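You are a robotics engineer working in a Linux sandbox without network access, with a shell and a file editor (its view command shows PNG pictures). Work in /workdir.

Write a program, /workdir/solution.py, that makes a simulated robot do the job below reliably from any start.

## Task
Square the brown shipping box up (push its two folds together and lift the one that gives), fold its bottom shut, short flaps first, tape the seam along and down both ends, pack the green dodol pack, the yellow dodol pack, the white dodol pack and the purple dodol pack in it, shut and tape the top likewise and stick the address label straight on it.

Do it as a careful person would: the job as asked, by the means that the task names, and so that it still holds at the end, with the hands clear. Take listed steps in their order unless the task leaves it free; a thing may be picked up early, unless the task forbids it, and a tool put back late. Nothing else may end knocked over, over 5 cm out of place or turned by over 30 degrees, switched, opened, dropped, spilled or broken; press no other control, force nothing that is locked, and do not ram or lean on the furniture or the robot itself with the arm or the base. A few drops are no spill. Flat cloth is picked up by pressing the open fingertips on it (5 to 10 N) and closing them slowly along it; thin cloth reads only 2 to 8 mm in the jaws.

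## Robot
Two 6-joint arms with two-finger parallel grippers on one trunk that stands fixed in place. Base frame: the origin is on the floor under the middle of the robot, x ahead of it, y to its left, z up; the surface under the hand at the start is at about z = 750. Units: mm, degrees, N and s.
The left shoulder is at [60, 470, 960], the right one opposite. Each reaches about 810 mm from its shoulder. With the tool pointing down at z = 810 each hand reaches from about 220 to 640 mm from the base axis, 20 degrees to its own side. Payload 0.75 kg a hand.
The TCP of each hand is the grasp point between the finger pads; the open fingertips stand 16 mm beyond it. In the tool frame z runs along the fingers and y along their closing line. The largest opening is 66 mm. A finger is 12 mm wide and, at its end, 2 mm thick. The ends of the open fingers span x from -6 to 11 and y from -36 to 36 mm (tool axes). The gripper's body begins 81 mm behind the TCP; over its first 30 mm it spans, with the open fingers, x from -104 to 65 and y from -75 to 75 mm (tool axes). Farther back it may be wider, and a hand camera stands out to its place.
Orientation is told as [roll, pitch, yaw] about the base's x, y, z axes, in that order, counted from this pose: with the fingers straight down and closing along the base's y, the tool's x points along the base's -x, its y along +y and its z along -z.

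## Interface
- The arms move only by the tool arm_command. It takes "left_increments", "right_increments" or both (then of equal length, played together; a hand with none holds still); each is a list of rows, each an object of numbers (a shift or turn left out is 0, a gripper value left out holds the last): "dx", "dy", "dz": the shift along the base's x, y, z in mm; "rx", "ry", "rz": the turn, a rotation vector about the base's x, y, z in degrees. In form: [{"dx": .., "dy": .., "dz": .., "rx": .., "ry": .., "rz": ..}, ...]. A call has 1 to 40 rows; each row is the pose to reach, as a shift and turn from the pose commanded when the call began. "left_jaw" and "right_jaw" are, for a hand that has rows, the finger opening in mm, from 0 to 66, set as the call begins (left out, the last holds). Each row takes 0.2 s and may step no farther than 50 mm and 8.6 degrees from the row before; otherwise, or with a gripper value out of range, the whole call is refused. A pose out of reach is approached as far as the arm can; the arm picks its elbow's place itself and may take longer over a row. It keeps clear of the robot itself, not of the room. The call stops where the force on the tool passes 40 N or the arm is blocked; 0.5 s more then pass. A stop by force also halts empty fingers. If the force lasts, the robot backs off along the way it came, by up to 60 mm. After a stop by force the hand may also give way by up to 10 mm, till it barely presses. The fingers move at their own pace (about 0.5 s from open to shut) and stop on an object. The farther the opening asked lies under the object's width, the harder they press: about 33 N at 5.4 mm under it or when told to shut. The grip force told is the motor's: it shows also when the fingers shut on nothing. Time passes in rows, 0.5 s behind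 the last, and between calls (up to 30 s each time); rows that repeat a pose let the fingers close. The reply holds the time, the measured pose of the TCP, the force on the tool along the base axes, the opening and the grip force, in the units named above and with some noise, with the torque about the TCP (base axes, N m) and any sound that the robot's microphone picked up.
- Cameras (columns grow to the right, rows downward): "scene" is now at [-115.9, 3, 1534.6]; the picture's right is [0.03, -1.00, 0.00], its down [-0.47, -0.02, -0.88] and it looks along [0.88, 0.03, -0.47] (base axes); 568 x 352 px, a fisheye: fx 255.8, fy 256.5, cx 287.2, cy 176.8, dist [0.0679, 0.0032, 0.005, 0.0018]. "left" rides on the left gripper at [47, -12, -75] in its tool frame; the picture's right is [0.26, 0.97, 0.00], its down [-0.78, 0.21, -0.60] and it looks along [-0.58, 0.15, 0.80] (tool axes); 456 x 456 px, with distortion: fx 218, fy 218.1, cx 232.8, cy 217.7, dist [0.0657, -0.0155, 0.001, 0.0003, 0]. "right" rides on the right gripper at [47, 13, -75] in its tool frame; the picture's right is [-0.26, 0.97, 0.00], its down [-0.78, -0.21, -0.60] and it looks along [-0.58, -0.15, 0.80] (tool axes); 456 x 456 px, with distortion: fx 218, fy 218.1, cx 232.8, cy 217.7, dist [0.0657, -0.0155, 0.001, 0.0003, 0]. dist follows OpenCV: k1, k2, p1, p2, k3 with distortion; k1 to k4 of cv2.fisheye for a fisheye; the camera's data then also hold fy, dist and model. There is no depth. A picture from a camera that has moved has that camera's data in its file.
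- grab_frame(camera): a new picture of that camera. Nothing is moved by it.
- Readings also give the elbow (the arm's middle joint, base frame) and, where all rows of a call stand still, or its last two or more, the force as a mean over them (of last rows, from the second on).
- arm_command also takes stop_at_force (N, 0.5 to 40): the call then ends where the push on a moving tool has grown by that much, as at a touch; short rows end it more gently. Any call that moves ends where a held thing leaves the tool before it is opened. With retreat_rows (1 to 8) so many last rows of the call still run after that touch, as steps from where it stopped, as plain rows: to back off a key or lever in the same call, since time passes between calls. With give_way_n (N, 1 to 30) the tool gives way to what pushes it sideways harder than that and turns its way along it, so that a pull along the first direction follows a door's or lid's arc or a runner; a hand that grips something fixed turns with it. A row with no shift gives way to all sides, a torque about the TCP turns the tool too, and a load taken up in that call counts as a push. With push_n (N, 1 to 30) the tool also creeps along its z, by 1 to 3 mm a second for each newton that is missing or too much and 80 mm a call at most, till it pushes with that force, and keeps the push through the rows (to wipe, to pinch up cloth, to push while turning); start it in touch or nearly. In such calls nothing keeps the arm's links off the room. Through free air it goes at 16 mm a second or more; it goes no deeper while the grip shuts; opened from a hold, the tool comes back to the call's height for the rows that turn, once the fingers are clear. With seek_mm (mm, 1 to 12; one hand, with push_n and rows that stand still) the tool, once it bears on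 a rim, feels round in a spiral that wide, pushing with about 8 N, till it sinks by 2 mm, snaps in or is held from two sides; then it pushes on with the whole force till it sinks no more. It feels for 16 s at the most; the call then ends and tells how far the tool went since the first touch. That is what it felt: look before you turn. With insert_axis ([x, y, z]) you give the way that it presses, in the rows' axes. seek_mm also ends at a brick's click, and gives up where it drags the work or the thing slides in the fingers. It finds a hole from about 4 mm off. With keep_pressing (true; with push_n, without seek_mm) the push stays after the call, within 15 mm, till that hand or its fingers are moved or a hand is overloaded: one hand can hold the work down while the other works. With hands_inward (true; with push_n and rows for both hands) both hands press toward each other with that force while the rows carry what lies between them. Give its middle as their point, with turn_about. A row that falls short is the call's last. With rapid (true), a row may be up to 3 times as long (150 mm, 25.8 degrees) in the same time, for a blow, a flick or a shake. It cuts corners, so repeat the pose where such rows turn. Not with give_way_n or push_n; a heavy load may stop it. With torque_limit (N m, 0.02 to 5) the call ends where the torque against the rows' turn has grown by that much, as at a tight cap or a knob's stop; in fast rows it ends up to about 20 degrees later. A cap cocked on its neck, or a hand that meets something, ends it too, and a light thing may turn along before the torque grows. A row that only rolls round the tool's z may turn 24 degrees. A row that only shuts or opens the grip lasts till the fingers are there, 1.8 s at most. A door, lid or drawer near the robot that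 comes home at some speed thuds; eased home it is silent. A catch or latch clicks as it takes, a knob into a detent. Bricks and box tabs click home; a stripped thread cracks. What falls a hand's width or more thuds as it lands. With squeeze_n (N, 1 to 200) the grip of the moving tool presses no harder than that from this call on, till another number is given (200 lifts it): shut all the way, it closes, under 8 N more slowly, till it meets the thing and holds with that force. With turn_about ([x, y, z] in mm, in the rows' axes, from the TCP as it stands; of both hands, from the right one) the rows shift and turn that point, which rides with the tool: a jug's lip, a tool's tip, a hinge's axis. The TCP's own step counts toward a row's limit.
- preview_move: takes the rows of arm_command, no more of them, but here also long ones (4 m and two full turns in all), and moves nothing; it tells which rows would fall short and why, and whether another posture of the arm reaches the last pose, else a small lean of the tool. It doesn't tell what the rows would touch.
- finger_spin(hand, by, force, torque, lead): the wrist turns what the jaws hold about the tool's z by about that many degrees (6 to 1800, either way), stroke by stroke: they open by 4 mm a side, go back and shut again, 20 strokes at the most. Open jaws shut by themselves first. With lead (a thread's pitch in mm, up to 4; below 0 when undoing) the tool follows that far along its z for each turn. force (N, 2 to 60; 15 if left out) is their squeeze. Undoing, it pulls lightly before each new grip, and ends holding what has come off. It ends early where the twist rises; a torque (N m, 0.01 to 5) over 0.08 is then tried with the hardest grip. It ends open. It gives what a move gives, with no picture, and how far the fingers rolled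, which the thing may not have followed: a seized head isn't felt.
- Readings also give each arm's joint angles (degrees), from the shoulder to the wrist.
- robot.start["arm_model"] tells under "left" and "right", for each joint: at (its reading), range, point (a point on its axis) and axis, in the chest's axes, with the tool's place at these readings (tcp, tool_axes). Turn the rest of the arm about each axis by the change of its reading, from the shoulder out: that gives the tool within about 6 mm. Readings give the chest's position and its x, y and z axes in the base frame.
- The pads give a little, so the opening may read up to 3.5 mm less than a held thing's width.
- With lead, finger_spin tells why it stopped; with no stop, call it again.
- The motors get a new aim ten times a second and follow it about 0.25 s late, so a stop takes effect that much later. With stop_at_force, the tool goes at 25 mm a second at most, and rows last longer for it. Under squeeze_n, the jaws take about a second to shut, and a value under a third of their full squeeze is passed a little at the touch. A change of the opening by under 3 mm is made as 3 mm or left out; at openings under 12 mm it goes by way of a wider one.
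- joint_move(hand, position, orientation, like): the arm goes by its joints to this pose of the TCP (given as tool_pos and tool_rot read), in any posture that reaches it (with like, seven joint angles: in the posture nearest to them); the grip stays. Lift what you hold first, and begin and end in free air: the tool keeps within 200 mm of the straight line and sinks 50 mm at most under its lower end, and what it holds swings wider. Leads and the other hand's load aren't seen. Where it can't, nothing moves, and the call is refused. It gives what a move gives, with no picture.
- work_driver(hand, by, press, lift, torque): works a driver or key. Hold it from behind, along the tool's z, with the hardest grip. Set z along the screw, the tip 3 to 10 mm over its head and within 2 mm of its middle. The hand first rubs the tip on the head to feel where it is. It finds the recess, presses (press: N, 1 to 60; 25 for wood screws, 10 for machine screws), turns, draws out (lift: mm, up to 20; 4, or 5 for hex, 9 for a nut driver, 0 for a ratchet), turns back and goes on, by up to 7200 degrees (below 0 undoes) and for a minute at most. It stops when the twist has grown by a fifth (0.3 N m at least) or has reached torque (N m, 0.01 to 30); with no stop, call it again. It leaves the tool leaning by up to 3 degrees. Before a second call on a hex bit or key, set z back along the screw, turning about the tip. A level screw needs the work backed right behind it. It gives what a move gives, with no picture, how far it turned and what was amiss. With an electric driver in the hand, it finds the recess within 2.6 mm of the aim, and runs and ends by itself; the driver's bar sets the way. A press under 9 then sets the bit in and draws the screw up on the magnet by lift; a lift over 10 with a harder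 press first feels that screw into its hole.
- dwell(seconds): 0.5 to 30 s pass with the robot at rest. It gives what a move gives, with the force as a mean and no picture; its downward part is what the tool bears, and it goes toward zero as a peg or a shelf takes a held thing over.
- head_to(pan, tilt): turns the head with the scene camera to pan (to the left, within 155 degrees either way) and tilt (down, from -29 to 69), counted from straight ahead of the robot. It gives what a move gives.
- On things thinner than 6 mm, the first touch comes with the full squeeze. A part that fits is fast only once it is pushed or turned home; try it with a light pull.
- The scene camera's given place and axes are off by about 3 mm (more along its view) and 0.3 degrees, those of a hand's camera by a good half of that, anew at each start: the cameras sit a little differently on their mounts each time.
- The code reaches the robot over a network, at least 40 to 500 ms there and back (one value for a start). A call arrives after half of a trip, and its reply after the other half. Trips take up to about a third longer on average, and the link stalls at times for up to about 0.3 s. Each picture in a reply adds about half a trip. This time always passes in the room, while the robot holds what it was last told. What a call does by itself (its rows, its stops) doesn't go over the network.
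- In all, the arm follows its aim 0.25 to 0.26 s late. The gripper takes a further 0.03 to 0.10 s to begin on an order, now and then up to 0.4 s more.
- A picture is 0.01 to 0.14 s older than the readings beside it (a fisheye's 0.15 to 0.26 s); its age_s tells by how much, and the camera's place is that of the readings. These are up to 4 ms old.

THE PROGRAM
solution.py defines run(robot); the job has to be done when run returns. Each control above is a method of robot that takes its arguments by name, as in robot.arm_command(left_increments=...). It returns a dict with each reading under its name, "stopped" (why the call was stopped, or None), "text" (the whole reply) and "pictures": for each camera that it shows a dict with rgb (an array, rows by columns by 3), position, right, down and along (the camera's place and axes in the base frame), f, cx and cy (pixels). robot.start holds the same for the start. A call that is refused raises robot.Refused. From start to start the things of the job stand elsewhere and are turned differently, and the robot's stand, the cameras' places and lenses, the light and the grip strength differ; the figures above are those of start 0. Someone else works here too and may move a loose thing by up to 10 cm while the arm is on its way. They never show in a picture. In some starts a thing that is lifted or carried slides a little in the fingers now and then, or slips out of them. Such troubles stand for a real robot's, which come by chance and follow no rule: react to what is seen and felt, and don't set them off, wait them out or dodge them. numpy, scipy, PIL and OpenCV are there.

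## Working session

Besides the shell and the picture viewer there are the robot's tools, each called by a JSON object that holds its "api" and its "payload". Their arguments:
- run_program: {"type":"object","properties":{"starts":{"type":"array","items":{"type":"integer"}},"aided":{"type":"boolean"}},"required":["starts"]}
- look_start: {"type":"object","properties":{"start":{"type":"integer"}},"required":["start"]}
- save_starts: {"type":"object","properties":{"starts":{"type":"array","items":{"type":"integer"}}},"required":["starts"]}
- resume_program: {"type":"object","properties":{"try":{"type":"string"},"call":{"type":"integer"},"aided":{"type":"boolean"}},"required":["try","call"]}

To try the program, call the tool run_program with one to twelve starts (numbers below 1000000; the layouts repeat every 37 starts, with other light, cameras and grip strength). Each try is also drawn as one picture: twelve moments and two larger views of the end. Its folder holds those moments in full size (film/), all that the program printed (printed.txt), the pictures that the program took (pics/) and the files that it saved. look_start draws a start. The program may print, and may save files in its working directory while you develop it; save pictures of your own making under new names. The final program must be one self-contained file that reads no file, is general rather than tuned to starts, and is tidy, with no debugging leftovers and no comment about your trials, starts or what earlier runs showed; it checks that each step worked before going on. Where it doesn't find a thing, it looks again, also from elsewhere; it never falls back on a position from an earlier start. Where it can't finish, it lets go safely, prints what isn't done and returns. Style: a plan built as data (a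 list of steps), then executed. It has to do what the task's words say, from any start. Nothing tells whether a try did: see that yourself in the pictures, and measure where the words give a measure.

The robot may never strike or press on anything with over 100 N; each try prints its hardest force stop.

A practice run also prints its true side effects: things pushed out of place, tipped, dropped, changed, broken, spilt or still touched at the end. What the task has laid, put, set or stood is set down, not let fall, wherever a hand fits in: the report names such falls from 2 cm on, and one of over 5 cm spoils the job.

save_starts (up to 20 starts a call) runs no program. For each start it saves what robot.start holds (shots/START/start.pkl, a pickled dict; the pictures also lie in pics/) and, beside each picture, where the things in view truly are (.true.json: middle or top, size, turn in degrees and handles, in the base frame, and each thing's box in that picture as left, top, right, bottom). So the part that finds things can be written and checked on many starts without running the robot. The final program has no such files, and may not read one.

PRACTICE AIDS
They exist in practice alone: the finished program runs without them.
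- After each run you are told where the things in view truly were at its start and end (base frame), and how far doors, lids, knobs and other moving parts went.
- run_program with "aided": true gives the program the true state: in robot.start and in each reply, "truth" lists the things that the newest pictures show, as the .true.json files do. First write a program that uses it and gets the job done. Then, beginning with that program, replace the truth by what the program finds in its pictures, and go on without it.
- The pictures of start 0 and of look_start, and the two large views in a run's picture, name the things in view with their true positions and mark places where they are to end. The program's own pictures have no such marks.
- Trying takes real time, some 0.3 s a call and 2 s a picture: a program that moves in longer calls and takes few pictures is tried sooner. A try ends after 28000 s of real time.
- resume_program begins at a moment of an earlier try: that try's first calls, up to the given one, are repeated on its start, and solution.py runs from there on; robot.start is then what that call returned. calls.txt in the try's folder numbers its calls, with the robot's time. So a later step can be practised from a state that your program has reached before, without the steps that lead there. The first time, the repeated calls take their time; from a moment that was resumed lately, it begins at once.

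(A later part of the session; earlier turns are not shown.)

```bash
cd /workdir && cat prog/50_world.py
```

```text
# ---------------------------------------------------------------- what the robot knows of the bench

WHOLE_BENCH, WHOLE_DECK, BENCH_DEPTH = (vec(490, -150, BENCH_Z), 560.0), (vec(0, 0, DECK_Z), 360.0), 460.0
MAP_PITCH = 3.0
BENCH_MAP = np.stack(np.meshgrid(np.arange(180, 740, MAP_PITCH), np.arange(-750, 500, MAP_PITCH), BENCH_Z,
                                 indexing="ij"), -1)[:, :, 0]
HEAD = {"pan": -12, "tilt": 52}
YAWS = dict({colour: np.arange(0, 180, 15) for colour in PACK_COLOURS},
            feeder=np.arange(-60, 61, 12), gun=np.arange(-180, 180, 12))


class World(Body):
    """The robot with its cameras, and where it last saw the things."""

    def __init__(self, robot):
        super().__init__(robot)
        start = {camera: View(picture) for camera, picture in robot.start["pictures"].items()}
        self.gains = {camera: view.gains for camera, view in start.items()}
        self.in_tool = {hand: inv(self[hand].read_T) @ start[hand].T for hand in SIDE}
        self.head_mount = np.eye(4)
        self.box, self.box_may_be, self.places, self.shapes, self.guns_place = None, [], {}, dict(SHAPES), None
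        self.attempt, self.taped = 0, None
        self.near_edge, self.bare, self.bench, self.walls, self.station = None, None, BENCH, STAND, None

    @property
    def room(self):
        return self.walls + self.bench

    @property
    def bounds(self):
        """The room for work in which the fingertips may touch the bench."""
        return self.walls + BENCH.grown(-12)

    def look(self, camera):
        view = View(self.robot.grab_frame(camera=camera)["pictures"][camera], self.gains[camera])
        self.gains[camera], view.camera, view.given = view.gains, camera, view.T
        if camera in SIDE:
            view.read_q = self[camera].solve_reading(view.given @ inv(self.in_tool[camera]), self[camera].read_q)
        self.place_camera(view)
        view.hidden = (view.covered(self["left"].solids() + self["right"].solids()) > 0.1).astype(np.float32)
        return view

    def place_camera(self, view):
        if view.camera in SIDE:
            arm = self[view.camera]
            view.T = arm.tool(view.read_q + arm.offsets) @ self.in_tool[arm.hand] @ arm.mount
        else:
            view.T = view.given @ self.head_mount

    def things(self, *but):
        """The solids of all things that stand on the bench, but for the named ones."""
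        solids = self.box.solids() if self.box and "box" not in but else NOTHING
        for name, place in self.places.items():
            if name not in but + (self["left"].holds, self["right"].holds):
                solids = solids + self.shapes[name].at(place)
        return solids

    def go_to(self, hand, goal):
        arm, other = self[hand], self[OTHER[hand]]
        if arm.clearance([goal], arm.points(), other.solids()) < 6:
            if other.push.any() or other.holds:
                raise Failed("the hands are in each other's way")
            self.rest(other.hand)
        self.travel(hand, goal, self.things() + self.room)

    def rest(self, *hands):
        for hand in hands:
            if np.abs(self[hand].aim_q - REST).max() > 5:
                self.go_to(hand, REST)

    def viewpoint(self, hand, target, distance, side=None):
        """The nearest posture from which a hand's camera looks down on a point; from that side, if one is given."""
        arm, found = self[hand], []
        tilts, side = ((25, 40, 55), arm.shoulder - target) if side is None else ((42, 52, 32), side)
        obstacles = self.things() + self.room + self[OTHER[hand]].solids()
        for tilt, aside, roll in itertools.product(tilts, (0, -25, 25, -50, 50), (0, 60, -60, 120, -120, 180)):
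            eye = target + lean(atan(side[1], side[0]) + aside, 180 - tilt) * distance
            for q in arm.postures(camera_pose(arm, eye, target, roll)):
                if joint_margin(q) > 6 and arm.clearance([q], arm.points(), obstacles) > 26:
                    found.append((15 * tilts.index(tilt) + abs(aside) / 2 + np.abs(q - arm.q).sum() / 8, q))
        if not found:
            raise Failed(f"the {hand} camera cannot get a view of {target.round()}")
        return min(found, key=lambda pair: pair[0])[1]

    def look_at(self, hand, *where):
        self.go_to(hand, self.viewpoint(hand, *where))
        return self.look(hand)

    def viewings(self, near, views):
        """The given pictures; then one with the free arms out of the way; then one from a hand."""
        yield views or [self.look("scene")]
        free = [hand for hand in SIDE if not self[hand].push.any()]
        self.rest(*free)
        yield [self.look("scene")]
        for hand in sorted(free, key=lambda h: norm(self[h].shoulder - near))[:1]:
            yield [self.look_at(hand, near, 380)]

    def seek(self, name, guesses, views):
        """Finds a thing near its last place, else anywhere. A guess is a shape, its looseness, last place and yaws.

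        Gives the number of the guess that fits best, the place and the changes of its creases.
        """
        last = guesses[0][2]
        anywhere = [WHOLE_BENCH] + [WHOLE_DECK] * (name in PACK_COLOURS)
        areas = anywhere if last is None else [None]
        for views in self.viewings(WHOLE_BENCH[0] if last is None else last[:3, 3], views):
            for area in areas:
                found = [locate(views, shaped, loose, area or (place[:3, 3], 130.0), yaws, self.things(name), self.room)
                         for shaped, loose, place, yaws in guesses]
                best = int(np.argmax([score for score, *_ in found]))
                if found[best][0]:
                    return best, *found[best][1:]
            areas = [None] * (last is not None) + anywhere
        raise Failed(f"cannot find the {name}")

    def find(self, name, *views, like=()):
        """Finds a thing in its last shape, or in one of the given ones."""
        shapes = list(like) or [self.shapes[name]]
        guesses = [(lambda _, shape=shape: shape, np.zeros(0), self.places.get(name), YAWS[name]) for shape in shapes]
        best, self.places[name], _ = self.seek(name, guesses, views)
        self.shapes[name] = shapes[best]

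    def in_place(self, name, view):
        """Whether a pack, flat or on its side, still lies where it was last seen."""
        place, known = self.places[name], view.covered(self.things(name))
        found = (search(view, SHAPES[name].at(stance), place[:3, 3], 60, yaw_of(place) + np.arange(-40, 41, 8),
                        known, self.room)[:1] for stance in (np.eye(4), ON_ITS_SIDE))
        return any(score > 0.35 and alike(place, T, 12, 12) for score, T in itertools.chain.from_iterable(found))

    def find_box(self, *views, like=()):
        """Finds the box as it was last, or like one of the given ones, and measures its loose creases."""
        boxes = list(like) or [self.box]
        guesses = [(lambda change, box=box: box.bent(change).shape(), box.looseness, box.place,
                    np.arange(-45, 46, 9) + (-90 if box.place is None else yaw_of(box.place))) for box in boxes]
        best, place, change = self.seek("box", guesses, views)
        self.box = boxes[best].bent(change).but(place=place)
        return self.box

    def find_in_hand(self, hand, *views):
        """Measures how a held thing has slid and pivoted between the fingers."""
        arm, found = self[hand], []
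        for doubt, guess in ((0, np.zeros(6)), (0.05, vec(0, -8, 0, 0, 0, 6)), (0.05, vec(0, 8, 0, 0, 0, -6))):
            numbers, counts = fit_edges(views, lambda p: arm.held.at(arm.T @ small_move(p)), guess,
                                        (1.5, 8, 1.5, 5, 1, 5), self.things() + self.room, (12, 8, 4, 2))
            found.append((counts[:, 1].sum() / max(counts[:, 0].sum(), 30) - doubt, numbers))
        fit, numbers = max(found, key=lambda option: option[0])
        if fit < 0.3:
            raise Failed(f"cannot see how the {arm.holds} lies in the hand")
        arm.hold(arm.holds, small_move(numbers) @ arm.in_hand)

    def find_roller(self):
        """Where the gun's roller truly is in the lid's frame, as both gun and box give way; None if that is unclear."""
        arm, box = self["right"], self.box

        def model(p):
            return arm.held.at(arm.T @ small_move(p[:6])) + box.shape().at(slid(box.place, p[6:]))

        numbers, counts = fit_edges([self.look("scene"), self.look("right")], model, np.zeros(9),
                                    (4, 6, 4, 3, 2, 3, 5, 5, 2), self.things("box") + self.room, (12, 8, 4, 2))
        if (counts[:, 1] < np.maximum(0.3 * counts[:, 0], 10)).any():
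            return None
        lid = box.but(place=slid(box.place, numbers[6:])).lid
        return apply(inv(lid) @ arm.T @ small_move(numbers[:6]) @ arm.in_hand, ROLLER)

    def handy(self, paths, opening, name):
        """A hand that has room and reach for one of these paths."""
        for needed, hand in itertools.product((15, 4), ("right", "left")):
            if self[hand].best_path(paths, hand_points(opening), self.things(name) + self.bounds, needed):
                return hand
        raise Failed(f"neither hand has room and reach at the {name}")

    def approach(self, hand, paths, opening=None, but="box", also=NOTHING):
        """Takes a hand to the start of the best path, unless it is near there, and gives that path."""
        arm = self[hand]
        points = hand_points(arm.opening if opening is None else opening)
        found = arm.best_path(paths, points, self.things(but) + self.bounds + also, 1)
        if not found:
            raise Failed(f"the {hand} hand has no room or no reach at the {but}")
        path, q = found
        if opening is not None and abs(arm.opening - opening) > 2:
            self.grip(hand, opening)
        if gap(arm.aim, arm.tool(q))[0] > 18 or np.abs(q - arm.aim_q).max() > 25:
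            self.go_to(hand, q)
        return path

    def place_of(self, name):
        return self.box.place if name == "box" else self.places[name]

    def reach(self, name, paths_for, openings):
        """Approaches a thing with one or both hands and looks again from there, till it is where it was last seen."""
        stayed = False
        for _ in range(7):
            paths = {hand: self.approach(hand, paths_for(hand), opening, name) for hand, opening in openings.items()}
            if stayed:
                return paths
            before, views = self.place_of(name), [self.look(hand) for hand in openings]
            if name == "box":
                self.find_box(self.look("scene"), *views)
            else:
                self.find(name, *views)
            stayed = alike(before, self.place_of(name), 8, 4)
        raise Failed(f"cannot keep track of the {name}")

    def find_bench(self, view):
        """Maps where the bench is bare, or bears one of the known things, and finds its near edge."""
        known = cv2.dilate(view.covered(self.things()), np.ones((5, 5)))
        blue, known = (sample(image, view.project(BENCH_MAP)) > 0.5 for image in (view.likeness("bench"), known))
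        if blue.mean() < 0.1:
            raise Failed("cannot see the bench")
        x, y = BENCH_MAP[..., 0], BENCH_MAP[..., 1]
        self.near_edge, left_edge = x[blue.mean(1) > 0.25].min(), y[:, blue.mean(0) > 0.2].max()
        bare = cv2.medianBlur(np.uint8(blue | known), 5) * (x > self.near_edge) * (y < left_edge)
        self.bare = cv2.distanceTransform(bare, cv2.DIST_L2, 5) * MAP_PITCH
        self.bench = block("bench", (self.near_edge, -1500, 700), (1200, left_edge, BENCH_Z))
        self.walls = STAND + block("wall", (self.near_edge + BENCH_DEPTH, -1500, 700), (1200, 900, 1100))

    def bare_round(self, points):
        """How far round each point the bench is free of unknown things."""
        return sample(self.bare, (points - BENCH_MAP[0, 0])[..., 1::-1] / MAP_PITCH)


def survey(world):
    """Takes the arms out of the way and finds all things."""
    world.call("head_to", **HEAD)
    for hand in SIDE:
        world.swing(hand, world[hand].q)
        world.travel(hand, REST, world.room + block("unknown", (220, -900, 700), (800, 600, 840)))
    view = world.look("scene")
    world.find_bench(view)
    world.find_box(view, like=[Box("lying", None, square=2.0)])
    for name in ("feeder", "gun", "green", "purple", "yellow", "white"):
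        world.find(name, view)


def calibration_postures(world, arm, count):
    """Postures as unlike each other as can be from which a hand's camera sees the flat box."""
    rng, found, target = np.random.default_rng(1), [], world.box.place[:3, 3]
    obstacles, points = world.things() + world.room, hand_points(WIDE_OPEN)
    for _ in range(1500):
        eye = rng.uniform((200, -120, 950), (600, 420, 1200)) * (1, SIDE[arm.hand], 1)
        if 290 < norm(eye - target) < 600 and unit(eye - target)[2] > 0.5:
            found += [q for q in arm.postures(camera_pose(arm, eye, target, rng.uniform(-180, 180)))[:1]
                      if joint_margin(q) > 8 and q[4] > 20 and abs(q[3]) < 110
                      and arm.clearance([q], points, obstacles) > 55]
    chosen = found[:1]
    while 0 < len(chosen) < count:
        chosen.append(max(found, key=lambda q: min(norm((q - c) * (2, 2, 2, 1, 1.5, 0.5)) for c in chosen)))
    return sorted(chosen, key=lambda q: q[5])


def fit_calibration(world, views):
    """Fits the arms' errors, the cameras' mounts and the things' places to the outlines in all pictures."""
    shapes = [world.box.shape()] + [world.shapes[name] for name in world.places]
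    places = [world.box.place] + list(world.places.values())
    arm_spread = [1, 1, 1, 1.5, 1.5, 1.5] + [2.5] * 3 + [0.17, 0.17, 0.17, 1.7, 1.7, 3.5]
    spread = np.r_[0.3, 0.3, 0.3, 3, 3, 6, arm_spread * 2, [10, 10, 2] * len(places)]

    def cameras(numbers):
        world.head_mount = small_move(numbers[:6])
        for arm, own in zip(world.arms.values(), numbers[6:36].reshape(2, -1)):
            arm.adjust(own[:6], own[6:9], small_move(own[9:]))
        for view in views:
            world.place_camera(view)

    def moved(numbers):
        return [slid(place, own) for place, own in zip(places, numbers[36:].reshape(-1, 3))]

    def model(numbers):
        return sum((shape.at(place) for shape, place in zip(shapes, moved(numbers))), NOTHING)

    numbers, _ = fit_edges(views, lambda p: shapes[0].at(moved(p)[0]), np.zeros(39), spread[:39],
                           world.things("box") + world.bench, (40, 20, 10, 5), cameras)
    numbers, counts = fit_edges(views, model, np.zeros(len(spread)), spread, world.bench, (6, 3, 1.5), cameras,
                                np.r_[numbers, np.tile(numbers[36:], len(places) - 1)])
    world.box.place, *others = moved(numbers)
    world.places = dict(zip(world.places, others))
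    return counts[:, 1] / np.maximum(counts[:, 0], 1)


def calibrate(world):
    """Measures how far the arms and cameras truly lie from their readings."""
    world.rest(*SIDE)
    views = [world.look("scene")]
    world.find_box(*views)
    for hand in SIDE:
        for q in calibration_postures(world, world[hand], 8):
            world.go_to(hand, q)
            views.append(world.look(hand))
        world.rest(hand)
    views.append(world.look("scene"))
    fits = fit_calibration(world, views)
    if np.sort(fits)[2] < 0.5 or min(fits[0], fits[-1]) < 0.6:
        raise Failed("the pictures of the flat box do not agree")
    world.find_bench(views[-1])
```

```bash
cd /workdir && cat prog/60_paths.py
```

```text
# ---------------------------------------------------------------- the hands' paths
# Where there is a choice, a list of paths is given.

def sliding(place, goal, spots, force, leans=((0, 0), (20, -90), (20, 90), (30, -40), (30, 40))):
    """Two fingertips press on a thing at one of these spots and draw it over the bench."""
    paths = []
    for spot, (tilt, bearing), side in itertools.product(spots, leans, (1, -1)):
        start = touching(tool_axes(lean(bearing, tilt), side * lean(bearing + 90, 90)), apply(place, spot), TIP)
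        way = [blend(place, goal, t) @ inv(place) @ start for t in (0.1, 0.4, 0.7, 1)]
        push = 2 * unit(way[-1][:3, 3] - start[:3, 3] + 1e-6) - force * UP
        paths.append(dict(come=[raised(start, 45), raised(start, 6)], press=[(start, push * UP)],
                          draw=[(T, push) for T in way], leave=[way[-1], raised(way[-1], 45)]))
    return paths


def steering(place, goal, hand):
    """To turn the flat box, each hand presses on its own end of it."""
    s = SIDE[hand]
    return sliding(place, goal, [(-s * x, y, 11) for x, y in ((140, 0), (140, -70), (100, -30))], 9,
                   [(tilt, -s * bearing) for tilt, bearing in ((0, 90), (20, 90), (33, 60))])


def folds(angle, tip):
    """The left and the right fold of the lying box that is opened by `angle` and has its left fold tipped up."""
    half = (LENGTH * cos(tip) + WIDTH * cos(angle - tip)) / 2
    return vec(-half, 0, BOARD + LENGTH * sin(tip)), vec(half, 0, BOARD + WIDTH * sin(angle - tip))


def loosening(box, hand, opening, higher=0.0):
    """A fingertip pushes on each fold of the flat box, and the right fold, which gives, is lifted.

    Only a push at the height of the creases has leverage; `opening` sets that height for the finger off the bench.
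    """
    s = SIDE[hand]

    def path(turn, side):
        def at(angle, force=0.0, off=0.0, down=0.0, lift=0.0):
            left, right = folds(angle, 0)
            inward = s * unit(right - left)
            fold = (left if s > 0 else right) - X * (left[0] + (LENGTH + WIDTH) / 2)
            if angle < 3 or s > 0:
                fold[2] = (opening + 4) * sin(32) + (s < 0)
            R = tool_axes(lean(90 - 90 * s + turn, 32), -side * lean(90 - 90 * s + turn, 90))
            T = touching(R, fold - s * off * X + (lift + higher) * UP, TIP - side * (opening / 2 + 2) * Y)
            return box.place @ T, box.place[:3, :3] @ (force * inward - (down + 2 * (force > 0)) * (s > 0) * UP)

        lift = [at(angle, np.interp(angle, (10, 35), (9, 4))) for angle in (6, 12, 20, 30, 40, 48)]
        return dict(come=[at(2, off=14, lift=50), at(2, off=14, lift=12)],
                    push=[at(2, off=12, lift=3), at(2, off=3, lift=3), at(2, off=1.5, down=1), at(2, 9, down=1)],
                    lift=lift, lower=lift[::-1],
                    off=[at(2, 4), at(2), at(2, off=20, lift=3), at(2, off=20, lift=50)],
                    leave=[at(40, 2), at(30), at(24, off=12), at(24, off=25, lift=50)])

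    return [path(turn, side) for turn in (0, -15, 15) for side in (1, -1)]


def squaring(box, shift, hand):
    """The hands push the two folds together and lift them, well past square, as the creases spring back.

    Meanwhile the box goes to the left by `shift`.
    """
    def path(turn, flatter, camera_in):
        def at(angle, tip, squeeze, share=1.0, lift=0.0):
            left, right = folds(angle, tip)
            slack = (unit(right - left) if squeeze >= 0 else X) * (min(angle / 23, 3) - squeeze)
            if hand == "left":
                tilt = np.interp(angle, (0, 70, 112, 140), (30, 45, 45, 38 + flatter))
                T = touching(tool_axes(lean(turn, tilt), -lean(turn, 90)), left + UP - slack, (3, -3, 12))
            else:
                tilt = np.interp(angle, (0, 70, 112, 140), (12, -3, -3, 20)) + flatter + 6 * (not camera_in)
                T = touching(tool_axes(lean(180, tilt), Y if camera_in else -Y), right + 2.5 * UP + slack,
                             (14.5 if camera_in else -9, 0, 5))
            return box.place @ shifted(T, (-share * shift, 0, lift))

        start = box.square
        overbend = [at(angle, angle - 86, 8) for angle in np.linspace(112, 142, 5)]
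        return dict(come=[at(start, 0, -12, 0, 60), at(start, 0, -12, 0, 15)],
                    grip=[at(start, 0, -12, 0), at(start, 0, 8, 0)],
                    lift=[at(start + t * (112 - start), 26 * t, 8, t) for t in np.linspace(0, 1, 13)[1:]],
                    overbend=overbend, ease=overbend[::-1] + [at(102, 13, 4), at(94, 4, 0)],
                    leave=[at(94, 2, -20), at(94, 2, -25, lift=60)])

    if hand == "left":
        return [path(turn, flatter, True) for turn in (0, -15, 15) for flatter in (0, 12)]
    return [path(0, flatter, camera_in) for camera_in in (True, False) for flatter in (0, 12)]


def standing_up(box, goal):
    """The upper bottom flap of the lying box is pinched, and the box swung up to stand on its top flaps."""
    half = HALF_HEIGHT[0] + FLAP
    hinge = pose(None, (WIDTH / 2 * cos(box.square), -HALF_HEIGHT[0], WIDTH / 2 * sin(box.square) + BOARD / 2))

    def carried(pitch, share, lift):
        height = half * sin(pitch) + (WIDTH / 2 + BOARD) * cos(pitch) + lift
        return raised(blend(box.place, goal, share), height) @ pose(rot(X, -pitch)) @ hinge

    paths = []
    for bend, slant, side in itertools.product((0, 10), (24, 10, 35), (1, -1)):
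        hold = pose(tool_axes(lean(90 + slant, 90), side * UP), (0, 22 - FLAP, 0))
        grasp = raised(box.place, box.frame[2, 3]) @ hinge @ pose(rot(X, -bend)) @ hold
        end = carried(90, 1, 0) @ hold
        paths.append(dict(come=[pitched(grasp, apply(grasp, TIP) - 55 * box.place[:3, 1], 10)], grasp=[grasp],
                          lift=[raised(grasp, 30)],
                          carry=[carried(90 * t, t, 30) @ hold for t in np.linspace(0, 1, 8)[1:]], put=[end],
                          leave=[raised(end, 55)]))
    return paths


def on_flap(wall, angle, radius, sideways=0.0):
    """In the lid's frame: a point on the outside of an upper flap, and the direction that pushes the flap shut."""
    out = OUTWARD[wall]
    hinge = out * (WIDTH, LENGTH)[wall % 2] / 2 + UP * (HALF_HEIGHT[wall] - HALF_HEIGHT[0] - BOARD)
    face = out * cos(angle) + UP * sin(angle)
    return hinge + radius * (UP * cos(angle) - out * sin(angle)) + BOARD * face + sideways * (X, Y)[wall % 2], -face


def turning(box, goal):
    """A long flap of the standing box is pinched, and the box lifted a little and set down anew."""
    paths = []
    for wall, slant, side, half_turn in itertools.product((RIGHT, LEFT), (0, 20, -20), (1, -1), (0, 180)):
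        point, inward = on_flap(wall, box.flaps[wall], FLAP - 16)
        down = cross(X, inward) * np.sign(cross(inward, X)[2])
        grasp = box.lid @ pose(tool_axes(down * cos(slant) + X * sin(slant), side * inward), point + inward * BOARD / 2)
        hold, end = inv(box.place) @ grasp, goal @ pose(rot(UP, half_turn))
        if abs(wrap(yaw_of(end) - yaw_of(box.place))) < 120:
            paths.append(dict(come=[raised(grasp, 60)], grasp=[grasp], lift=[raised(grasp, 20)],
                              carry=[raised(blend(box.place, end, t) @ hold, 20) for t in (0.25, 0.5, 0.75, 1)],
                              put=[end @ hold], leave=[raised(end @ hold, 55)]))
    return paths


def folding(box, wall, angle, radius, tilt, force=0.0, off=0.0, sideways=0.0, camera_out=True, turn=0.0):
    """Fingertips side by side push on a flap, leaning toward the box's middle by `tilt`."""
    point, inward = on_flap(wall, angle, radius, sideways)
    out = OUTWARD[wall]
    R = rot(UP, turn) @ tool_axes(-out * sin(tilt) - UP * cos(tilt), cross(out, UP) * (1 if camera_out else -1))
    off += np.abs(inward @ R) @ (7.5, WIDE_OPEN / 2, 0)
    return box.lid @ touching(R, point - inward * off, TIP), box.lid[:3, :3] @ inward * force


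OVERBENDING_OPENING = 50.0


def overbending(box, hand):
    """A short flap of the empty box is bent far in, so that it stays level afterwards.

    The hand fits between the long flaps best when it leans aside, and pushes with its lower fingertip.
    """
    wall = NEAR if hand == "left" else FAR

    def at(angle, force=0.0, off=0.0):
        tilt = np.interp(angle, (0, 70, 90, 130, 152), (50, 30, 25, 15, 10 if hand == "left" else 4))
        R = rot(X, 27) @ tool_axes(lean(0, SIDE[hand] * tilt), Y)
        point, inward = on_flap(wall, angle, 55, 15)
        T = touching(R, point - inward * (off + 7.5 * abs(R[:, 0] @ inward)), TIP - Y * OVERBENDING_OPENING / 2)
        return box.lid @ T, box.lid[:3, :3] @ inward * force

    start = min(box.flaps[wall], 0) - 5
    return [dict(come=[raised(at(start, off=25)[0], 50), at(start, off=25)],
                 fold=[at(a, a / 32) for a in np.linspace(start, 155, 12)],
                 leave=[at(130, off=3), at(110, off=6), at(85, off=10), raised(at(85, off=10)[0], 110)])]


def pressing(box, hand, point, tilt, turn=0.0, roll=0.0, finger=0, force=0.0, camera_out=True):
    """Open fingertips press on the lid; `finger` is 1 to place the far one at the point, 0 for their middle."""
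    s, side = SIDE[hand], 1 if camera_out else -1
    R = rot(UP, turn) @ rot(Y, roll) @ tool_axes(lean(-90 * s, tilt), side * s * X)
    return box.lid @ touching(R, point, TIP + side * vec(7.5, 34 * s * finger, 0)), -force * UP


def straddling(box, tilt=35, turn=62, roll=0, force=0.0, height=0.0):
    """The left hand with its far fingertip on the left flap; turned by 62 degrees it has one on each flap."""
    return pressing(box, "left", (-11, 31, height), tilt, turn, roll, 1, force)


def holding_seam(box):
    """The left hand holds both long flaps down, makes way for the gun, and then steadies the box behind it."""
    def behind(height, force=0.0):
        return pressing(box, "left", (45, 8, height), 50, 25, force=force)

    return dict(over=[straddling(box, height=50), straddling(box, height=10)],
                hold=[straddling(box, force=26 if box.stance == "upright" else 17)],
                leave=[straddling(box), straddling(box, height=15), pressing(box, "left", (10, 90, 40), 50, 30)],
                steady=[behind(25), behind(0), behind(0, 20)], free=[behind(0), behind(30), behind(70)])


def shutting_long(box, hand):
    """A long flap is pushed shut. While the right hand holds its flap, the left one swings a finger over the seam."""
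    wall = LEFT if hand == "left" else RIGHT
    start, packed = min(box.flaps[wall], 0), box.stance == "upright"
    first_spot = {"left": 0, "right": -25}[hand] if packed else -45

    def path(first_tilt, last_tilt, holding_tilt, camera_out, turn):
        def at(angle, off=0.0):
            return folding(box, wall, angle, np.interp(angle, (35, 80), (66 if packed else 50, 55)),
                           np.interp(angle, (0, 90), (first_tilt, last_tilt)), max(angle, 0) * (off == 0) / 8.5,
                           off, np.interp(angle, (50, 90), (first_spot, -45)), camera_out, turn)

        legs = dict(come=[raised(at(start, 25)[0], 60), at(start, 25)], fold=[at(a) for a in np.linspace(start, 90, 9)])
        if hand == "left":
            return dict(legs, press=[(at(90)[0], -24 * UP)],
                        swing=[straddling(box, *turned, 7) for turned in ((45, 0, 8), (40, 30, 10), (35, 60, 10))],
                        hold=holding_seam(box)["hold"])
        hold = pressing(box, hand, (-45, -38 if holding_tilt > 50 else -48, 0), holding_tilt, turn, force=12,
                        camera_out=camera_out)
        return dict(legs, hold=[hold], leave=[hold[0], backed(raised(hold[0], 6), 10), backed(raised(hold[0], 30), 70)])

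    leans = [(60, 45, 55, True), (45, 45, 48, True)] + [(42, 38, 40, False)] * (hand == "right")
    return [path(*option, turn) for turn in ((0, 8, 15) if hand == "right" else (0,)) for option in leans]


def shutting_short(box, hand):
    """The short flaps of the packed box: the right hand folds the far one, then holds both under its fingertips."""
    def near_path(last_tilt):
        def near(angle, force=0.0, off=0.0):
            return folding(box, NEAR, angle, 55, np.interp(angle, (50, 100), (48, last_tilt)), force, off, 25, False)

        start = min(box.flaps[NEAR], 0)
        return dict(come=[raised(near(start, off=25)[0], 60), near(start, off=25)],
                    fold=[near(a, a / 15) for a in np.linspace(start, 100, 8)],
                    leave=[near(90, off=10), near(60, off=30), raised(near(0, off=25)[0], 60)])

    def far_path(turn):
        def far(angle, radius=58, force=0.0, off=0.0):
            point, inward = on_flap(FAR, angle, radius, -50 + 33 * sin(turn))
            return (box.lid @ touching(tool_axes(-UP, lean(turn, 90)), point - inward * off, TIP + 33 * Y),
                    box.lid[:3, :3] @ inward * force)

        start = min(box.flaps[FAR], 0)
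        return dict(come=[raised(far(start, off=17)[0], 60), far(start, off=17)],
                    fold=[far(a, force=a / 13) for a in np.linspace(start, 90, 8)], span=[far(90, 77, 10, -2.5)],
                    press=[far(90, 77, 20, -11)], leave=[far(90, 77, off=7), far(90, 77, off=105)])

    return [near_path(tilt) for tilt in (48, 42)] if hand == "left" else [far_path(turn) for turn in (0, 8, 15)]


def flaring(box, hand):
    """The long flaps are bent outward from within, to make room for the hand."""
    s = SIDE[hand]

    def path(turn):
        def at(across, height):
            R = rot(UP, turn) @ tool_axes(lean(-90 * s, 20), -s * X)
            return box.lid @ touching(R, (-45, s * (across - 20 * abs(sin(turn))), height), (0, 0, 16))

        return dict(come=[at(55, 115)], enter=[at(50, 95), at(50, 53)], bend=[at(80, 43), at(103, 29)],
                    leave=[at(70, 67), at(80, 120)])

    return [path(turn) for turn in (0, 10, -10, 20, -20)]


def at_corner(frame, hand, end, pitch, off=0.0, force=0.0):
    """Open fingers round the box's corner on the hand's own side, at the far (1) or the near (-1) end."""
    corner, bearing = vec(end * (LENGTH / 2 + BOARD), SIDE[hand] * (WIDTH / 2 + BOARD), 0), atan(-SIDE[hand], -end)
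    inward = lean(bearing, 90)
    R = tool_axes(lean(bearing, 90 - pitch), cross(inward, UP))
    depth = WIDE_OPEN / 2 - off - 7.5 * abs(sin(pitch))
    return frame @ touching(R, corner + inward * depth, TIP), frame[:3, :3] @ unit(corner) * -force


def realigning(box, goal, diagonal, hand):
    """Two opposite corners of the upright box are clasped, and it is slid to a place."""
    def path(pitch):
        def at(place, off=0.0, force=0.0, lift=0.0):
            return at_corner(raised(place @ box.frame, 18 + lift), hand, diagonal * SIDE[hand], pitch, off, force)

        return dict(come=[at(box.place, 45, lift=60), at(box.place, 45), at(box.place, 12)],
                    clasp=[at(box.place), at(box.place, force=8)],
                    slide=[at(blend(box.place, goal, t), force=8) for t in (0.25, 0.5, 0.75, 1)],
                    leave=[at(goal), at(goal, 45), at(goal, 45, lift=60)])

    return [path(pitch) for pitch in (45, 55, 65, 35)]


def flipping(box, landing, hand):
    """Two opposite corners are clasped, and the box is rolled over about that diagonal."""
    def at(frame, pitch, off=0.0, force=0.0):
        return at_corner(frame, hand, -SIDE[hand], pitch, off, force)

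    def aloft(roll, height, yaw=-50):
        return level(392, -50, height, yaw) @ pose(rot(vec(LENGTH / 2 + BOARD, -WIDTH / 2 - BOARD, 0), roll))

    start = raised(box.middle, -17)
    end = raised(Box("upright", landing).middle, 18) @ pose(rot(X, 180))
    return [dict(come=[at(raised(start, 70), pitch, 55), at(start, pitch, 55), at(start, pitch, 12)],
                 clasp=[at(start, pitch), at(start, pitch, force=9)], lift=[at(raised(start, 48), pitch, force=9)],
                 rise=[at(aloft(0, 960, -47), pitch, force=9), at(aloft(0, 1010), 0, force=9)],
                 roll=[at(aloft(roll, 1010), 0, force=9) for roll in range(15, 181, 15)],
                 lower=[at(raised(blend(aloft(180, end[2, 3]), end, 0.5), 100), -40, force=9),
                        at(raised(end, 20), -45, force=9)],
                 put=[at(raised(end, -4), -45, force=9)],
                 leave=[at(end, -45), at(end, -45, 50), at(raised(end, 120), -45, 60)]) for pitch in (45, 55, 30)]


# The gun's handle is gripped with the hand leaning toward the roll, so that the handle's end bears on the hand.
GUN_GRASP = pose(tool_axes(lean(0, 40), -Y), (-45, -18, 25))
GUN_SETTLED = small_move(vec(1, -7.5, 0.5, -1, 0, 6)) @ inv(GUN_GRASP)


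def taking_gun(place):
    return [dict(come=[raised(T, 75)], grasp=[T], lift=[raised(T, 25), raised(T, 75)])
            for askew in (0, 5, -5, 10, -10) for T in [place @ pose(rot(UP, askew) @ GUN_GRASP[:3, :3], GUN_GRASP[:3, 3])]]


def putting_gun(place, in_hand):
    return [dict(come=[raised(T, 75)], lower=[raised(T, 25)], put=[raised(T, -3)], leave=[raised(T, 75)])
            for grasp in (inv(in_hand), GUN_GRASP) for turn in (0, 5, -5, 10, -10)
            for T in [slid(place, (0, 0, turn)) @ grasp]]


def toppling(gun):
    """Shut fingers push the top of the roll over, so that a gun that stands on its edge lies flat again."""
    out, top = gun.axes[ROLL][:, 2], gun.middles[ROLL] + 32 * UP

    def path(R):
        def at(across, lift=0.0):
            return touching(R, top + across * out + lift * UP, TIP)

        return dict(come=[at(52, 60), at(52)], push=[at(-35)], leave=[at(-35, 70)])

    return [path(tool_axes(tilted, side * out)) for side in (1, -1)
            for tilted in (-UP, -UP + 0.4 * cross(out, UP), -UP - 0.4 * cross(out, UP))]


OVER_THE_EDGE, LAST_OF_THE_LEG = -18, -34


def taping(box, gun, aside=0.0, sunk=10.0):
    """The roller goes up the far wall, along the seam and down the near wall; `gun` is its pose in the hand.

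    It rounds each edge without pushing, or the soft arm would hook it there. `aside` steers it onto the seam;
    on the near wall the gun twists in the grip, so that the roller lies lower than it is sent, by `sunk`.
    """
    def at(x, z, tilt, push=(0, 0), y=0):
        R = rot(Y, -tilt) @ np.column_stack([-UP, X, -Y])
        # A push toward the robot also deflects the arm to the left.
        y += aside + 1.7 * min(push[0], 0)
        return box.lid @ touching(R, (x, y, z), ROLLER) @ inv(gun), box.lid[:3, :3] @ vec(push[0], 0, push[1])

    radius = 10.0
    wall = LENGTH / 2 + BOARD + radius
    leg = [min(LAST_OF_THE_LEG + sunk - step, OVER_THE_EDGE) for step in range(0, 19, 3)]
    return dict(come=[at(150, 40, 0, y=-130), at(150, -20, 0), at(145, -30, 0), at(wall + 6, -30, 0)],
                start=[at(wall, -30, 0)] + [at(wall, z, 0, (-5.5, 0)) for z in range(-30, -55, -3)],
                up=[at(wall, -14, 0, (-5.5, 0)), at(wall, -10, 0, (-2, 0)), at(wall + 2, -6, 0), at(wall + 2, 8, 0),
                    at(wall - 2, 20, 0), at(103, 20, 0)],
                begin=[at(103, radius, 0)] + [at(103, radius, 0, (0, -8))] * 2 + [at(35, radius, 10, (0, -8))],
                along=[at(-40, radius, 36, (0, -9)), at(-80, radius, 46, (0, -9))],
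                over=[at(-113, radius, 54, (0, -9)), at(-121, 7, 56, (0, -5)), at(-wall - 8, -2, 62),
                      at(-wall - 6, -8, 70), at(-wall, -8, 70), at(-wall, -8, 70, (7, 0)),
                      at(-wall, OVER_THE_EDGE, 70, (7, 0))],
                down=[at(-wall, leg[0], 70, (7, 0))],
                end=[at(-wall, z, 70, (7, 0)) for z in leg[1:]] + [at(-wall, leg[-2], 70, (f, 0)) for f in (1, 8)],
                cut=[at(-wall, -33, 55, (4, 0))] + [at(-wall - 2, -34, tilt, (5, 0)) for tilt in range(41, 25, -3)],
                off=[at(-wall - 4, -34, 40), at(-150, -34, 40)],
                leave=[at(-160, 20, 20, y=-30), at(-160, 60, 20, y=-160)])


def bracing(hold, path):
    """A hand that presses on the box leans against the sideways pushes of another hand's path."""
    T, push = hold
    return {leg: [(T, push - 0.7 * pushing(place)[1] * (1, 1, 0)) for place in places] for leg, places in path.items()}


def pack_grasp(tilt, ahead):
    """The tool in the frame of a pack that it grips across its width."""
    return pose(tool_axes(lean(0, tilt), Y), (ahead, 0, 30))


def taking_pack(place, grasp):
    return [dict(come=[backed(T, 70)], near=[backed(T, 34)], grasp=[T], lift=[raised(T, 12), backed(raised(T, 25), 40)])
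            for half_turn in (0, 180) for T in [place @ pose(rot(UP, half_turn)) @ grasp]]


def putting_pack(place, grasp):
    return [dict(come=[backed(raised(T, 25), 40)], enter=[raised(T, 12)], put=[raised(T, -2)], leave=[backed(T, 70)])
            for half_turn in (0, 180) for T in [place @ pose(rot(UP, half_turn)) @ grasp]]


def tipping_pack(place, grasp):
    """A pack that is held on its side is set on a long edge, leaning so far that it settles flat."""
    edges = [pose(rot(X, -50 * s), (0, -s * PACK_SIZE[1] / 2, 3)) @ pose(None, (0, -s * PACK_SIZE[2] / 2, 0))
             for s in (1, -1)]
    return [path for turn in (0, 45, -45, 90) for edge in edges
            for path in putting_pack(slid(place, (0, 0, turn)), edge @ grasp)]


# Where the packs go in the box: along the seam, the layer, and how the hand leans and grips for that place.
SLOTS = dict(zip(PACK_COLOURS, ((58, 0, 25, -15), (-35, 0, 10, 15), (58, 1, 25, -15), (-35, 1, 10, 15))))


def slot_place(box, name):
    return box.middle @ pose(None, (SLOTS[name][0], 0, SLOTS[name][1] * PACK_SIZE[2] - HALF_HEIGHT[1] + 1.5))


def packing(box, name, grasp):
    """A held pack is lowered into its place between the flaps."""
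    end = slot_place(box, name) @ grasp
    over = box.lid @ pose(tool_axes(lean(0, 25), Y), (-35, 0, 130))
    way = [blend(over, end, 0.5)] if SLOTS[name][0] > 0 else [raised(end, box.lid[2, 3] + 60 - end[2, 3])]
    return [dict(come=[over], enter=way + [backed(end, 12)], put=[raised(end, -2)],
                 leave=[backed(end, 12)] + way + [over])]


LABEL_SPOT, LABEL_DABS = pose(None, (0, 36, 0)), (30, 12, -6, -22, -38, 40)
LABEL_DROOP = pose(None, (-33, 0, 0)) @ pose(rot(Y, 8)) @ pose(None, (33, 0, 0))


def label_grasp(slant, side):
    """The tool in the frame of the label that it pinches by its near end."""
    return touching(tool_axes(lean(slant, 90), side * UP), (-33, 0, 0), TIP)


def pitched(T, point, pitch):
    """A tool pose pointed down by `pitch` more, with its fingertips at `point`."""
    return touching(rot(cross(UP, T[:3, 2]), pitch) @ T[:3, :3], point, TIP)


def taking_label(feeder, grasp):
    """The label is pinched where it stands out from the feeder, and peeled off."""
    T = feeder @ LABEL_ON_FEEDER @ grasp
    tip, ahead = apply(T, TIP), T[:3, 2]
    return dict(come=[pitched(T, tip - 52 * ahead + 18 * UP, 20)], grasp=[pitched(T, tip, 20)],
                peel=[pitched(T, tip + 25 * UP, 10), pitched(T, tip - 22 * ahead + 90 * UP, 10)])


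def laying_label(box, grasp):
    """The label is laid on the lid, its far end first."""
    T = box.lid @ LABEL_SPOT @ grasp
    tip, ahead = apply(T, TIP), T[:3, 2]

    def at(forward, height, pitch=27):
        return pitched(T, tip + forward * ahead + height * UP, pitch)

    return dict(come=[at(15, 95, 30), at(15, 60, 30)], lay=[at(15, 44, 30), at(7, 28, 28), at(2, 14), at(0, 5)],
                ease=[at(0, 9)], leave=[at(-22, 9)], away=[at(-65, 45)])


def dabbing(label, spots):
    """Two fingertips press the label down at these places along it."""
    def path(R):
        def at(x, height, force=0.0):
            return label @ touching(R, (x, 0, height), TIP), -force * UP

        return dict(come=[at(spots[0], 60)], press=[at(spots[0], 10), at(spots[0], 0), at(spots[0], 0, 8)],
                    dab=[place for x in spots for place in (at(x, 10), at(x, 0), at(x, 0, 8), at(x, 0, 8), at(x, 10))],
                    leave=[at(spots[-1], 60)])

    return [path(tool_axes(lean(bearing, tilt), side * lean(bearing + 90, 90)))
            for tilt, bearing in ((0, 0), (20, 90), (20, -90), (35, 90), (35, -90)) for side in (1, -1)]
```

```bash
cd /workdir && cat prog/70_room.py prog/90_run.py prog/96_devrun.py
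```

```text
# ---------------------------------------------------------------- making room on the bench

# Places for the box at which both hands can do all their work.
STATIONS = [level(x, y, BENCH_Z, -26) for x, y in ((385, -40), (370, -45), (370, -60), (355, -65), (355, -90))]
FLARED = vec(-20, 0, -20, 0)
PACK_OPENING, PINCH_OPENING, GUN_OPENING, LABEL_OPENING, DAB_OPENING = 61.0, 40.0, 46.0, 24.0, 36.0
SQUARING_OPENINGS, SHORT_OPENINGS = {"left": 0.0, "right": WIDE_OPEN}, {"left": 30.0, "right": WIDE_OPEN}
LOOSENING_OPENINGS = [{"left": 0.0, "right": opening} for opening in (11.0, 7.0, 14.0, 4.0)]
LOOSE, SQUARE = 9.0, 86.5
BOTH_OPEN = dict.fromkeys(SIDE, WIDE_OPEN)


def crosswise(station):
    """Where the box stands with a short flap toward each hand."""
    return level(station[0, 3] - 10, station[1, 3] - 30, BENCH_Z, -90)


def landing(station):
    return level(station[0, 3], station[1, 3] - 45, BENCH_Z, -120)


def swept(points, places):
    """The points near the bench that something passes on its way through these places."""
    cloud = np.concatenate([apply(T, points) for T in along(places, 20, 8)])
    return np.unique(np.round(cloud[cloud[:, 2] < BENCH_Z + 110] / 6) * 6, axis=0)


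def box_zone(box, *places):
    return swept(box.shape().points(20), places)


def station_zone(station):
    """What the box and the hands pass, near the bench, from the box's standing up till it is packed."""
    box = Box("bottom up", station)
    return np.concatenate([box_zone(box, crosswise(station), station),
                           box_zone(Box("upright", station), landing(station), station)]
                          + [swept(hand_points(WIDE_OPEN), whole(flipping(box, landing(station), hand)[0]))
                             for hand in SIDE])


def choose_station(world):
    """Picks the first station at which the box, the hands and the gun keep clear of the feeder and the gun's place."""
    gun = GUN.at(inv(GUN_GRASP)).points()
    for station in STATIONS:
        box = Box("upright", station, flaps=FLARED)
        zone = np.concatenate([station_zone(station), swept(gun, whole(taping(box, inv(GUN_GRASP))))]
                              + [swept(hand_points(WIDE_OPEN), whole(shutting_long(box, hand)[0])) for hand in SIDE])
        if world.things("box", *PACK_COLOURS).clearance(zone) > 22:
            world.station = station
            return
    raise Failed("there is no room on the bench to stand the box up")


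def squaring_shift(world, box, spare):
    """How far the lying box has to go left while it is squared up; None where the hands lack room or reach."""
    fixed = world.things("box")

    def possible(hand, paths_for, opening, obstacles=fixed):
        farther = box.but(place=world[hand].farther(box.place, spare))
        return (any(world[hand].courses(whole(path), 4) for path in paths_for(farther))
                and world[hand].best_path(paths_for(box), hand_points(opening), obstacles, 5 + spare))

    if box.square < LOOSE and not all(possible(hand, lambda b: loosening(b, hand, opening), opening)
                                      for hand, opening in LOOSENING_OPENINGS[0].items()):
        return None
    for shift in range(0, 126, 25):
        squared = Box("lying", box.place @ pose(None, -shift * X))
        if (fixed.clearance(box_zone(squared.but(square=50), box.place, squared.place)) > 5 + spare
                and all(possible(hand, lambda b: squaring(b, shift, hand), opening)
                        for hand, opening in SQUARING_OPENINGS.items())
                and world["right"].best_path(standing_up(squared, crosswise(world.station)),
                                             hand_points(PINCH_OPENING), world.bounds, 10 + spare)):
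            return shift
    return None


def sliders(world, place, goal):
    """The paths of the hand, or for a turn of both hands, that can slide the box from place to goal; or None."""
    if abs(wrap(yaw_of(goal) - yaw_of(place))) > 1:
        choices = [{hand: functools.partial(steering, hand=hand) for hand in SIDE}]
    else:
        spots, force = [(x, 0, 11) for x in (-50, 50, -120, 120)], 11
        if world.box.stance != "lying":
            spots, force = [(x, 0, world.box.lid[2, 3] - BENCH_Z) for x in (0, -30)], 16
        choices = [{hand: functools.partial(sliding, spots=spots, force=force)} for hand in ("right", "left")]
    obstacles = world.things("box") + world.bounds
    return next((choice for choice in choices if all(
        world[hand].best_path(paths(place, goal), hand_points(WIDE_OPEN), obstacles, 10)
        for hand, paths in choice.items())), None)


def next_place(world):
    """Where to slide the lying box next, on its way to a place at which it can be squared up."""
    here, fixed, outline = world.box.place, world.things("box"), world.box.shape().points(30)

    def room(*places):
        return fixed.clearance(np.concatenate([apply(place, outline) for place in places]))

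    def fits(place, margin):
        points = apply(place, outline)
        return (place[0, 3] > world.near_edge + 95 and room(place) > margin
                and world.bare_round(points[points[:, 0] > world.near_edge + 10]).min() > 0)

    def passable(A, B):
        return room(*along([A, B], 25, 5)) > min(6, room(A) - 2) and sliders(world, A, B)

    def straightened(place):
        return level(*place[:3, 3], -90)

    goals = sorted((level(x, y, BENCH_Z, yaw_of(here)) for x in range(375, 481, 15) for y in range(-300, 41, 20)),
                   key=lambda goal: gap(here, goal)[0])
    # A slide is never exact, so a place with room and reach to spare is better.
    for spare in (12, 6, 2):
        for goal in goals:
            if (fits(goal, 4 + spare) and squaring_shift(world, world.box.but(place=goal), spare) is not None
                    and passable(here, goal)):
                return goal
        if gap(here, straightened(here))[1] > 7:
            if passable(here, straightened(here)):
                return straightened(here)
            for goal in goals:
                farther = shifted(goal, vec(spare, -spare, 0))
                if (fits(goal, 4 + spare) and all(passable(T, straightened(T)) for T in (goal, farther))
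                        and passable(here, goal)):
                    return goal
    raise Failed("the hands cannot get at the folds of the box")


def waiting_place(world, hand):
    """A free place on the robot's deck, where a pack can wait while the box needs the bench."""
    for y, x in itertools.product((80, 210), (60, -40)):
        place = level(x, y * SIDE[hand], DECK_Z, -90 * SIDE[hand])
        if world.things().clearance(SHAPES["white"].at(place).points()) > 20:
            return place
    raise Failed("there is no room to put a pack aside")


def plan_taking(world, names, grasps, goal_paths):
    """A pack, a hand and a grasp with which it can be taken and then brought along `goal_paths`; or None."""
    for needed, hand, grasp, name in itertools.product((8, 4), SIDE, grasps, names):
        arm, place, obstacles = world[hand], world.places[name], world.things(name) + world.bounds
        if (any(arm.courses(whole(path)) for path in taking_pack(arm.farther(place, 7), grasp))
                and arm.best_path(taking_pack(place, grasp), hand_points(PACK_OPENING), obstacles, needed)
                and any(arm.courses(whole(path), 6) for path in goal_paths(hand, grasp))):
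            return name, hand, grasp
    return None


def freer_place(world, name):
    """A place nearby, with more room round it, to which a pack can be drawn."""
    place, others, points = world.places[name], world.things(name), SHAPES[name].points()
    goals = [shifted(place, 55 * lean(bearing, 90)) for bearing in (180, 155, 205, 130, 230)]
    goals = [goal for goal in goals if world.bare_round(apply(goal, points)).min() > 10]
    if not goals:
        raise Failed(f"no hand can take the {name} pack")
    return max(goals, key=lambda goal: others.clearance(apply(goal, points), 40))


def plan_labelling(world, box, spare):
    """The hand and the grasp with which the label can be taken and laid on this box; or None."""
    feeder, fixed, points = world.places["feeder"], world.things("box"), hand_points(LABEL_OPENING)
    for slant, hand, side in itertools.product((0, -20, 20, -35, 35), SIDE, (1, -1)):
        arm, helper, grasp = world[hand], world[OTHER[hand]], label_grasp(slant, side)
        laying = laying_label(box, grasp)
        if (arm.best_path([taking_label(feeder, grasp)], points, box.solids() + world.bounds, 8 + spare)
                and arm.courses(whole(laying), 9) and arm.best_path([laying], points, fixed + world.bounds, 8 + spare)
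                and helper.best_path(dabbing(box.lid @ LABEL_SPOT, LABEL_DABS[:1]), hand_points(DAB_OPENING),
                                     fixed + hand_solids(LABEL_OPENING).at(laying["ease"][0]), 12)):
            return hand, grasp
    return None


def labelling_place(world):
    """The nearest place for the shut box at which the label can be brought onto it."""
    here, fixed, outline = world.box.place, world.things("box"), world.box.shape().points(40)
    goals = [shifted(here, (x, y, 0)) for x in range(-40, 41, 20) for y in range(-200, 201, 20)]
    for goal in sorted(goals, key=lambda goal: gap(here, goal)[0]):
        way = np.concatenate([apply(place, outline) for place in along([blend(here, goal, 0.3), goal])])
        if (fixed.clearance(way) > 20 and world.bare_round(apply(goal, outline)).min() > 0
                and plan_labelling(world, world.box.but(place=goal), 10) and sliders(world, here, goal)):
            return goal
    raise Failed("neither hand can bring the label onto the box")


# ---------------------------------------------------------------- the plan

# Each step is a task and its actions. A step that goes wrong is begun anew, from what the cameras then show.
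PLAN = [
    ("find the things", survey),
    ("measure the arms' errors", calibrate, choose_station),
    ("put the packs aside", put_aside),
    ("square the box up", loosen, square_up),
    ("stand the box bottom up", stand_up),
    ("fold the bottom's short flaps", fold_short_flaps),
    ("shut and tape the bottom", shut_long_flaps, tape, return_gun, check_tape),
    ("turn the box over", turn_over),
    ("open the top wide", open_wide),
    *[(f"pack the {name} pack", functools.partial(pack, name=name)) for name in PACK_COLOURS],
    ("shut and tape the top", shut_top, tape, return_gun, check_tape),
    ("lay the label on the lid", take_label, lay_label),
    ("press the label down", press_label),
]
ATTEMPTS = 6


def carry_out(world, task, actions):
    """Tries a step till it has worked; tells whether it has."""
    world.box_may_be = []
    for attempt in range(ATTEMPTS):
        try:
            world.attempt = attempt
            if attempt:
                take_stock(world)
            for action in actions:
                action(world)
            return True
        except Failed as trouble:
            print(f"Trying to {task}: {trouble}.")
    return False


def run(robot):
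    world = World(robot)
    for number, (task, *actions) in enumerate(PLAN):
        if not carry_out(world, task, actions):
            with contextlib.suppress(Failed):
                let_go(world)
            print("Not done:", "; ".join(task for task, *_ in PLAN[number:]))
            return
    print("The box is packed, taped and labelled.")


def run(robot):
    world = World(Recorder(robot))
    if STATE:
        load_state(world, STATE)
        for arm in world.arms.values(): arm.read(world.reply)
    look = World.find_box
    def find_box(self, *a, **k):
        try: return look(self, *a, **k)
        finally:
            if VERBOSE: print("   ", len(RECORD) - 1, box_report(self))
    World.find_box = find_box
    find = World.find
    def find_thing(self, name, *a, **k):
        find(self, name, *a, **k); T = self.places[name]; P = true_place(name)
        if VERBOSE and self.station is not None and P is not None and (norm(T[:2, 3] - P[:2, 3]) > 7 or abs(wrap(yaw_of(T) - yaw_of(P), 180)) > 3): print("   ", len(RECORD) - 1, name, place_error(T, P, 180))
        return T
    World.find = find_thing
    slide_ = slide_box
    def slide_noted(w, goal, paths):
        if VERBOSE: print("    slide", list(paths), "to %.0f %.0f %.0f" % (*goal[:2, 3], yaw_of(goal)))
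        slide_(w, goal, paths)
    globals()["slide_box"] = slide_noted
    in_hand = World.find_in_hand
    def find_in_hand(self, hand, *a):
        H = self[hand].in_hand; in_hand(self, hand, *a); D = self[hand].in_hand @ inv(H)
        if VERBOSE: print("   ", len(RECORD) - 1, "in hand", self[hand].holds, rotvec(D[:3, :3]), D[:3, 3])
    World.find_in_hand = find_in_hand
    find_roller = World.find_roller
    def noted_roller(self):
        r = find_roller(self); t = true_box(); s = "%d" % (len(RECORD) - 1)
        if t and "red tape gun" in TRUTH and VERBOSE:
            lid = level(*t[0][:2, 3], t[0][2, 3] + 51.5, wrap(yaw_of(t[0]) + 26, 180) - 26); G = true_gun(self)
            print("    roller", s, None if r is None else r.round(), "true", apply(inv(lid) @ G, (141, -50, 0)).round(), said(self))
        elif r is None: print("[%s no roller]" % s, end="")
        return r
    World.find_roller = noted_roller
    in_place = World.in_place
    def noted_place(self, name, view):
        ok = in_place(self, name, view)
        if not ok: print("[%d %s moved]" % (len(RECORD) - 1, name[0]), end="")
        return ok
    World.in_place = noted_place
    try:
        if "before" in globals(): before(world)
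        for index, (task, *actions) in list(enumerate(PLAN))[FIRST:UPTO]:
            t = time.process_time(); world.box_may_be = []
            for attempt in range(TRIES):
                try:
                    world.attempt = attempt
                    if attempt: take_stock(world)
                    for action in actions: action(world)
                    break
                except Failed as e:
                    print("FAILED %d@%d" % (index, len(RECORD) - 1), re.sub(r"stopped in |the force on the tool passed its limit |[(;] ?the (readings|commanded).*", "", str(e)), *["%s" % f.name for f in traceback.extract_tb(e.__traceback__)[1:3]], said(world)); save_state(world, 80 + index); world.sounds.clear()
                    for c in ("scene", "left", "right"): world.look(c)
                    print("   ", box_report(world))
            else: return
            if VERBOSE: print(index, task, "call", len(RECORD) - 1, "t %.0f" % world.reply["time_s"], said(world))
            elif attempt or world.sounds or index == 15: print("%d@%d" % (index, len(RECORD) - 1), said(world), end="; ")
            world.sounds.clear(); save_state(world, index + 1)
        if "after" in globals(): after(world)
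    except Exception: traceback.print_exc(file=sys.stdout)
```

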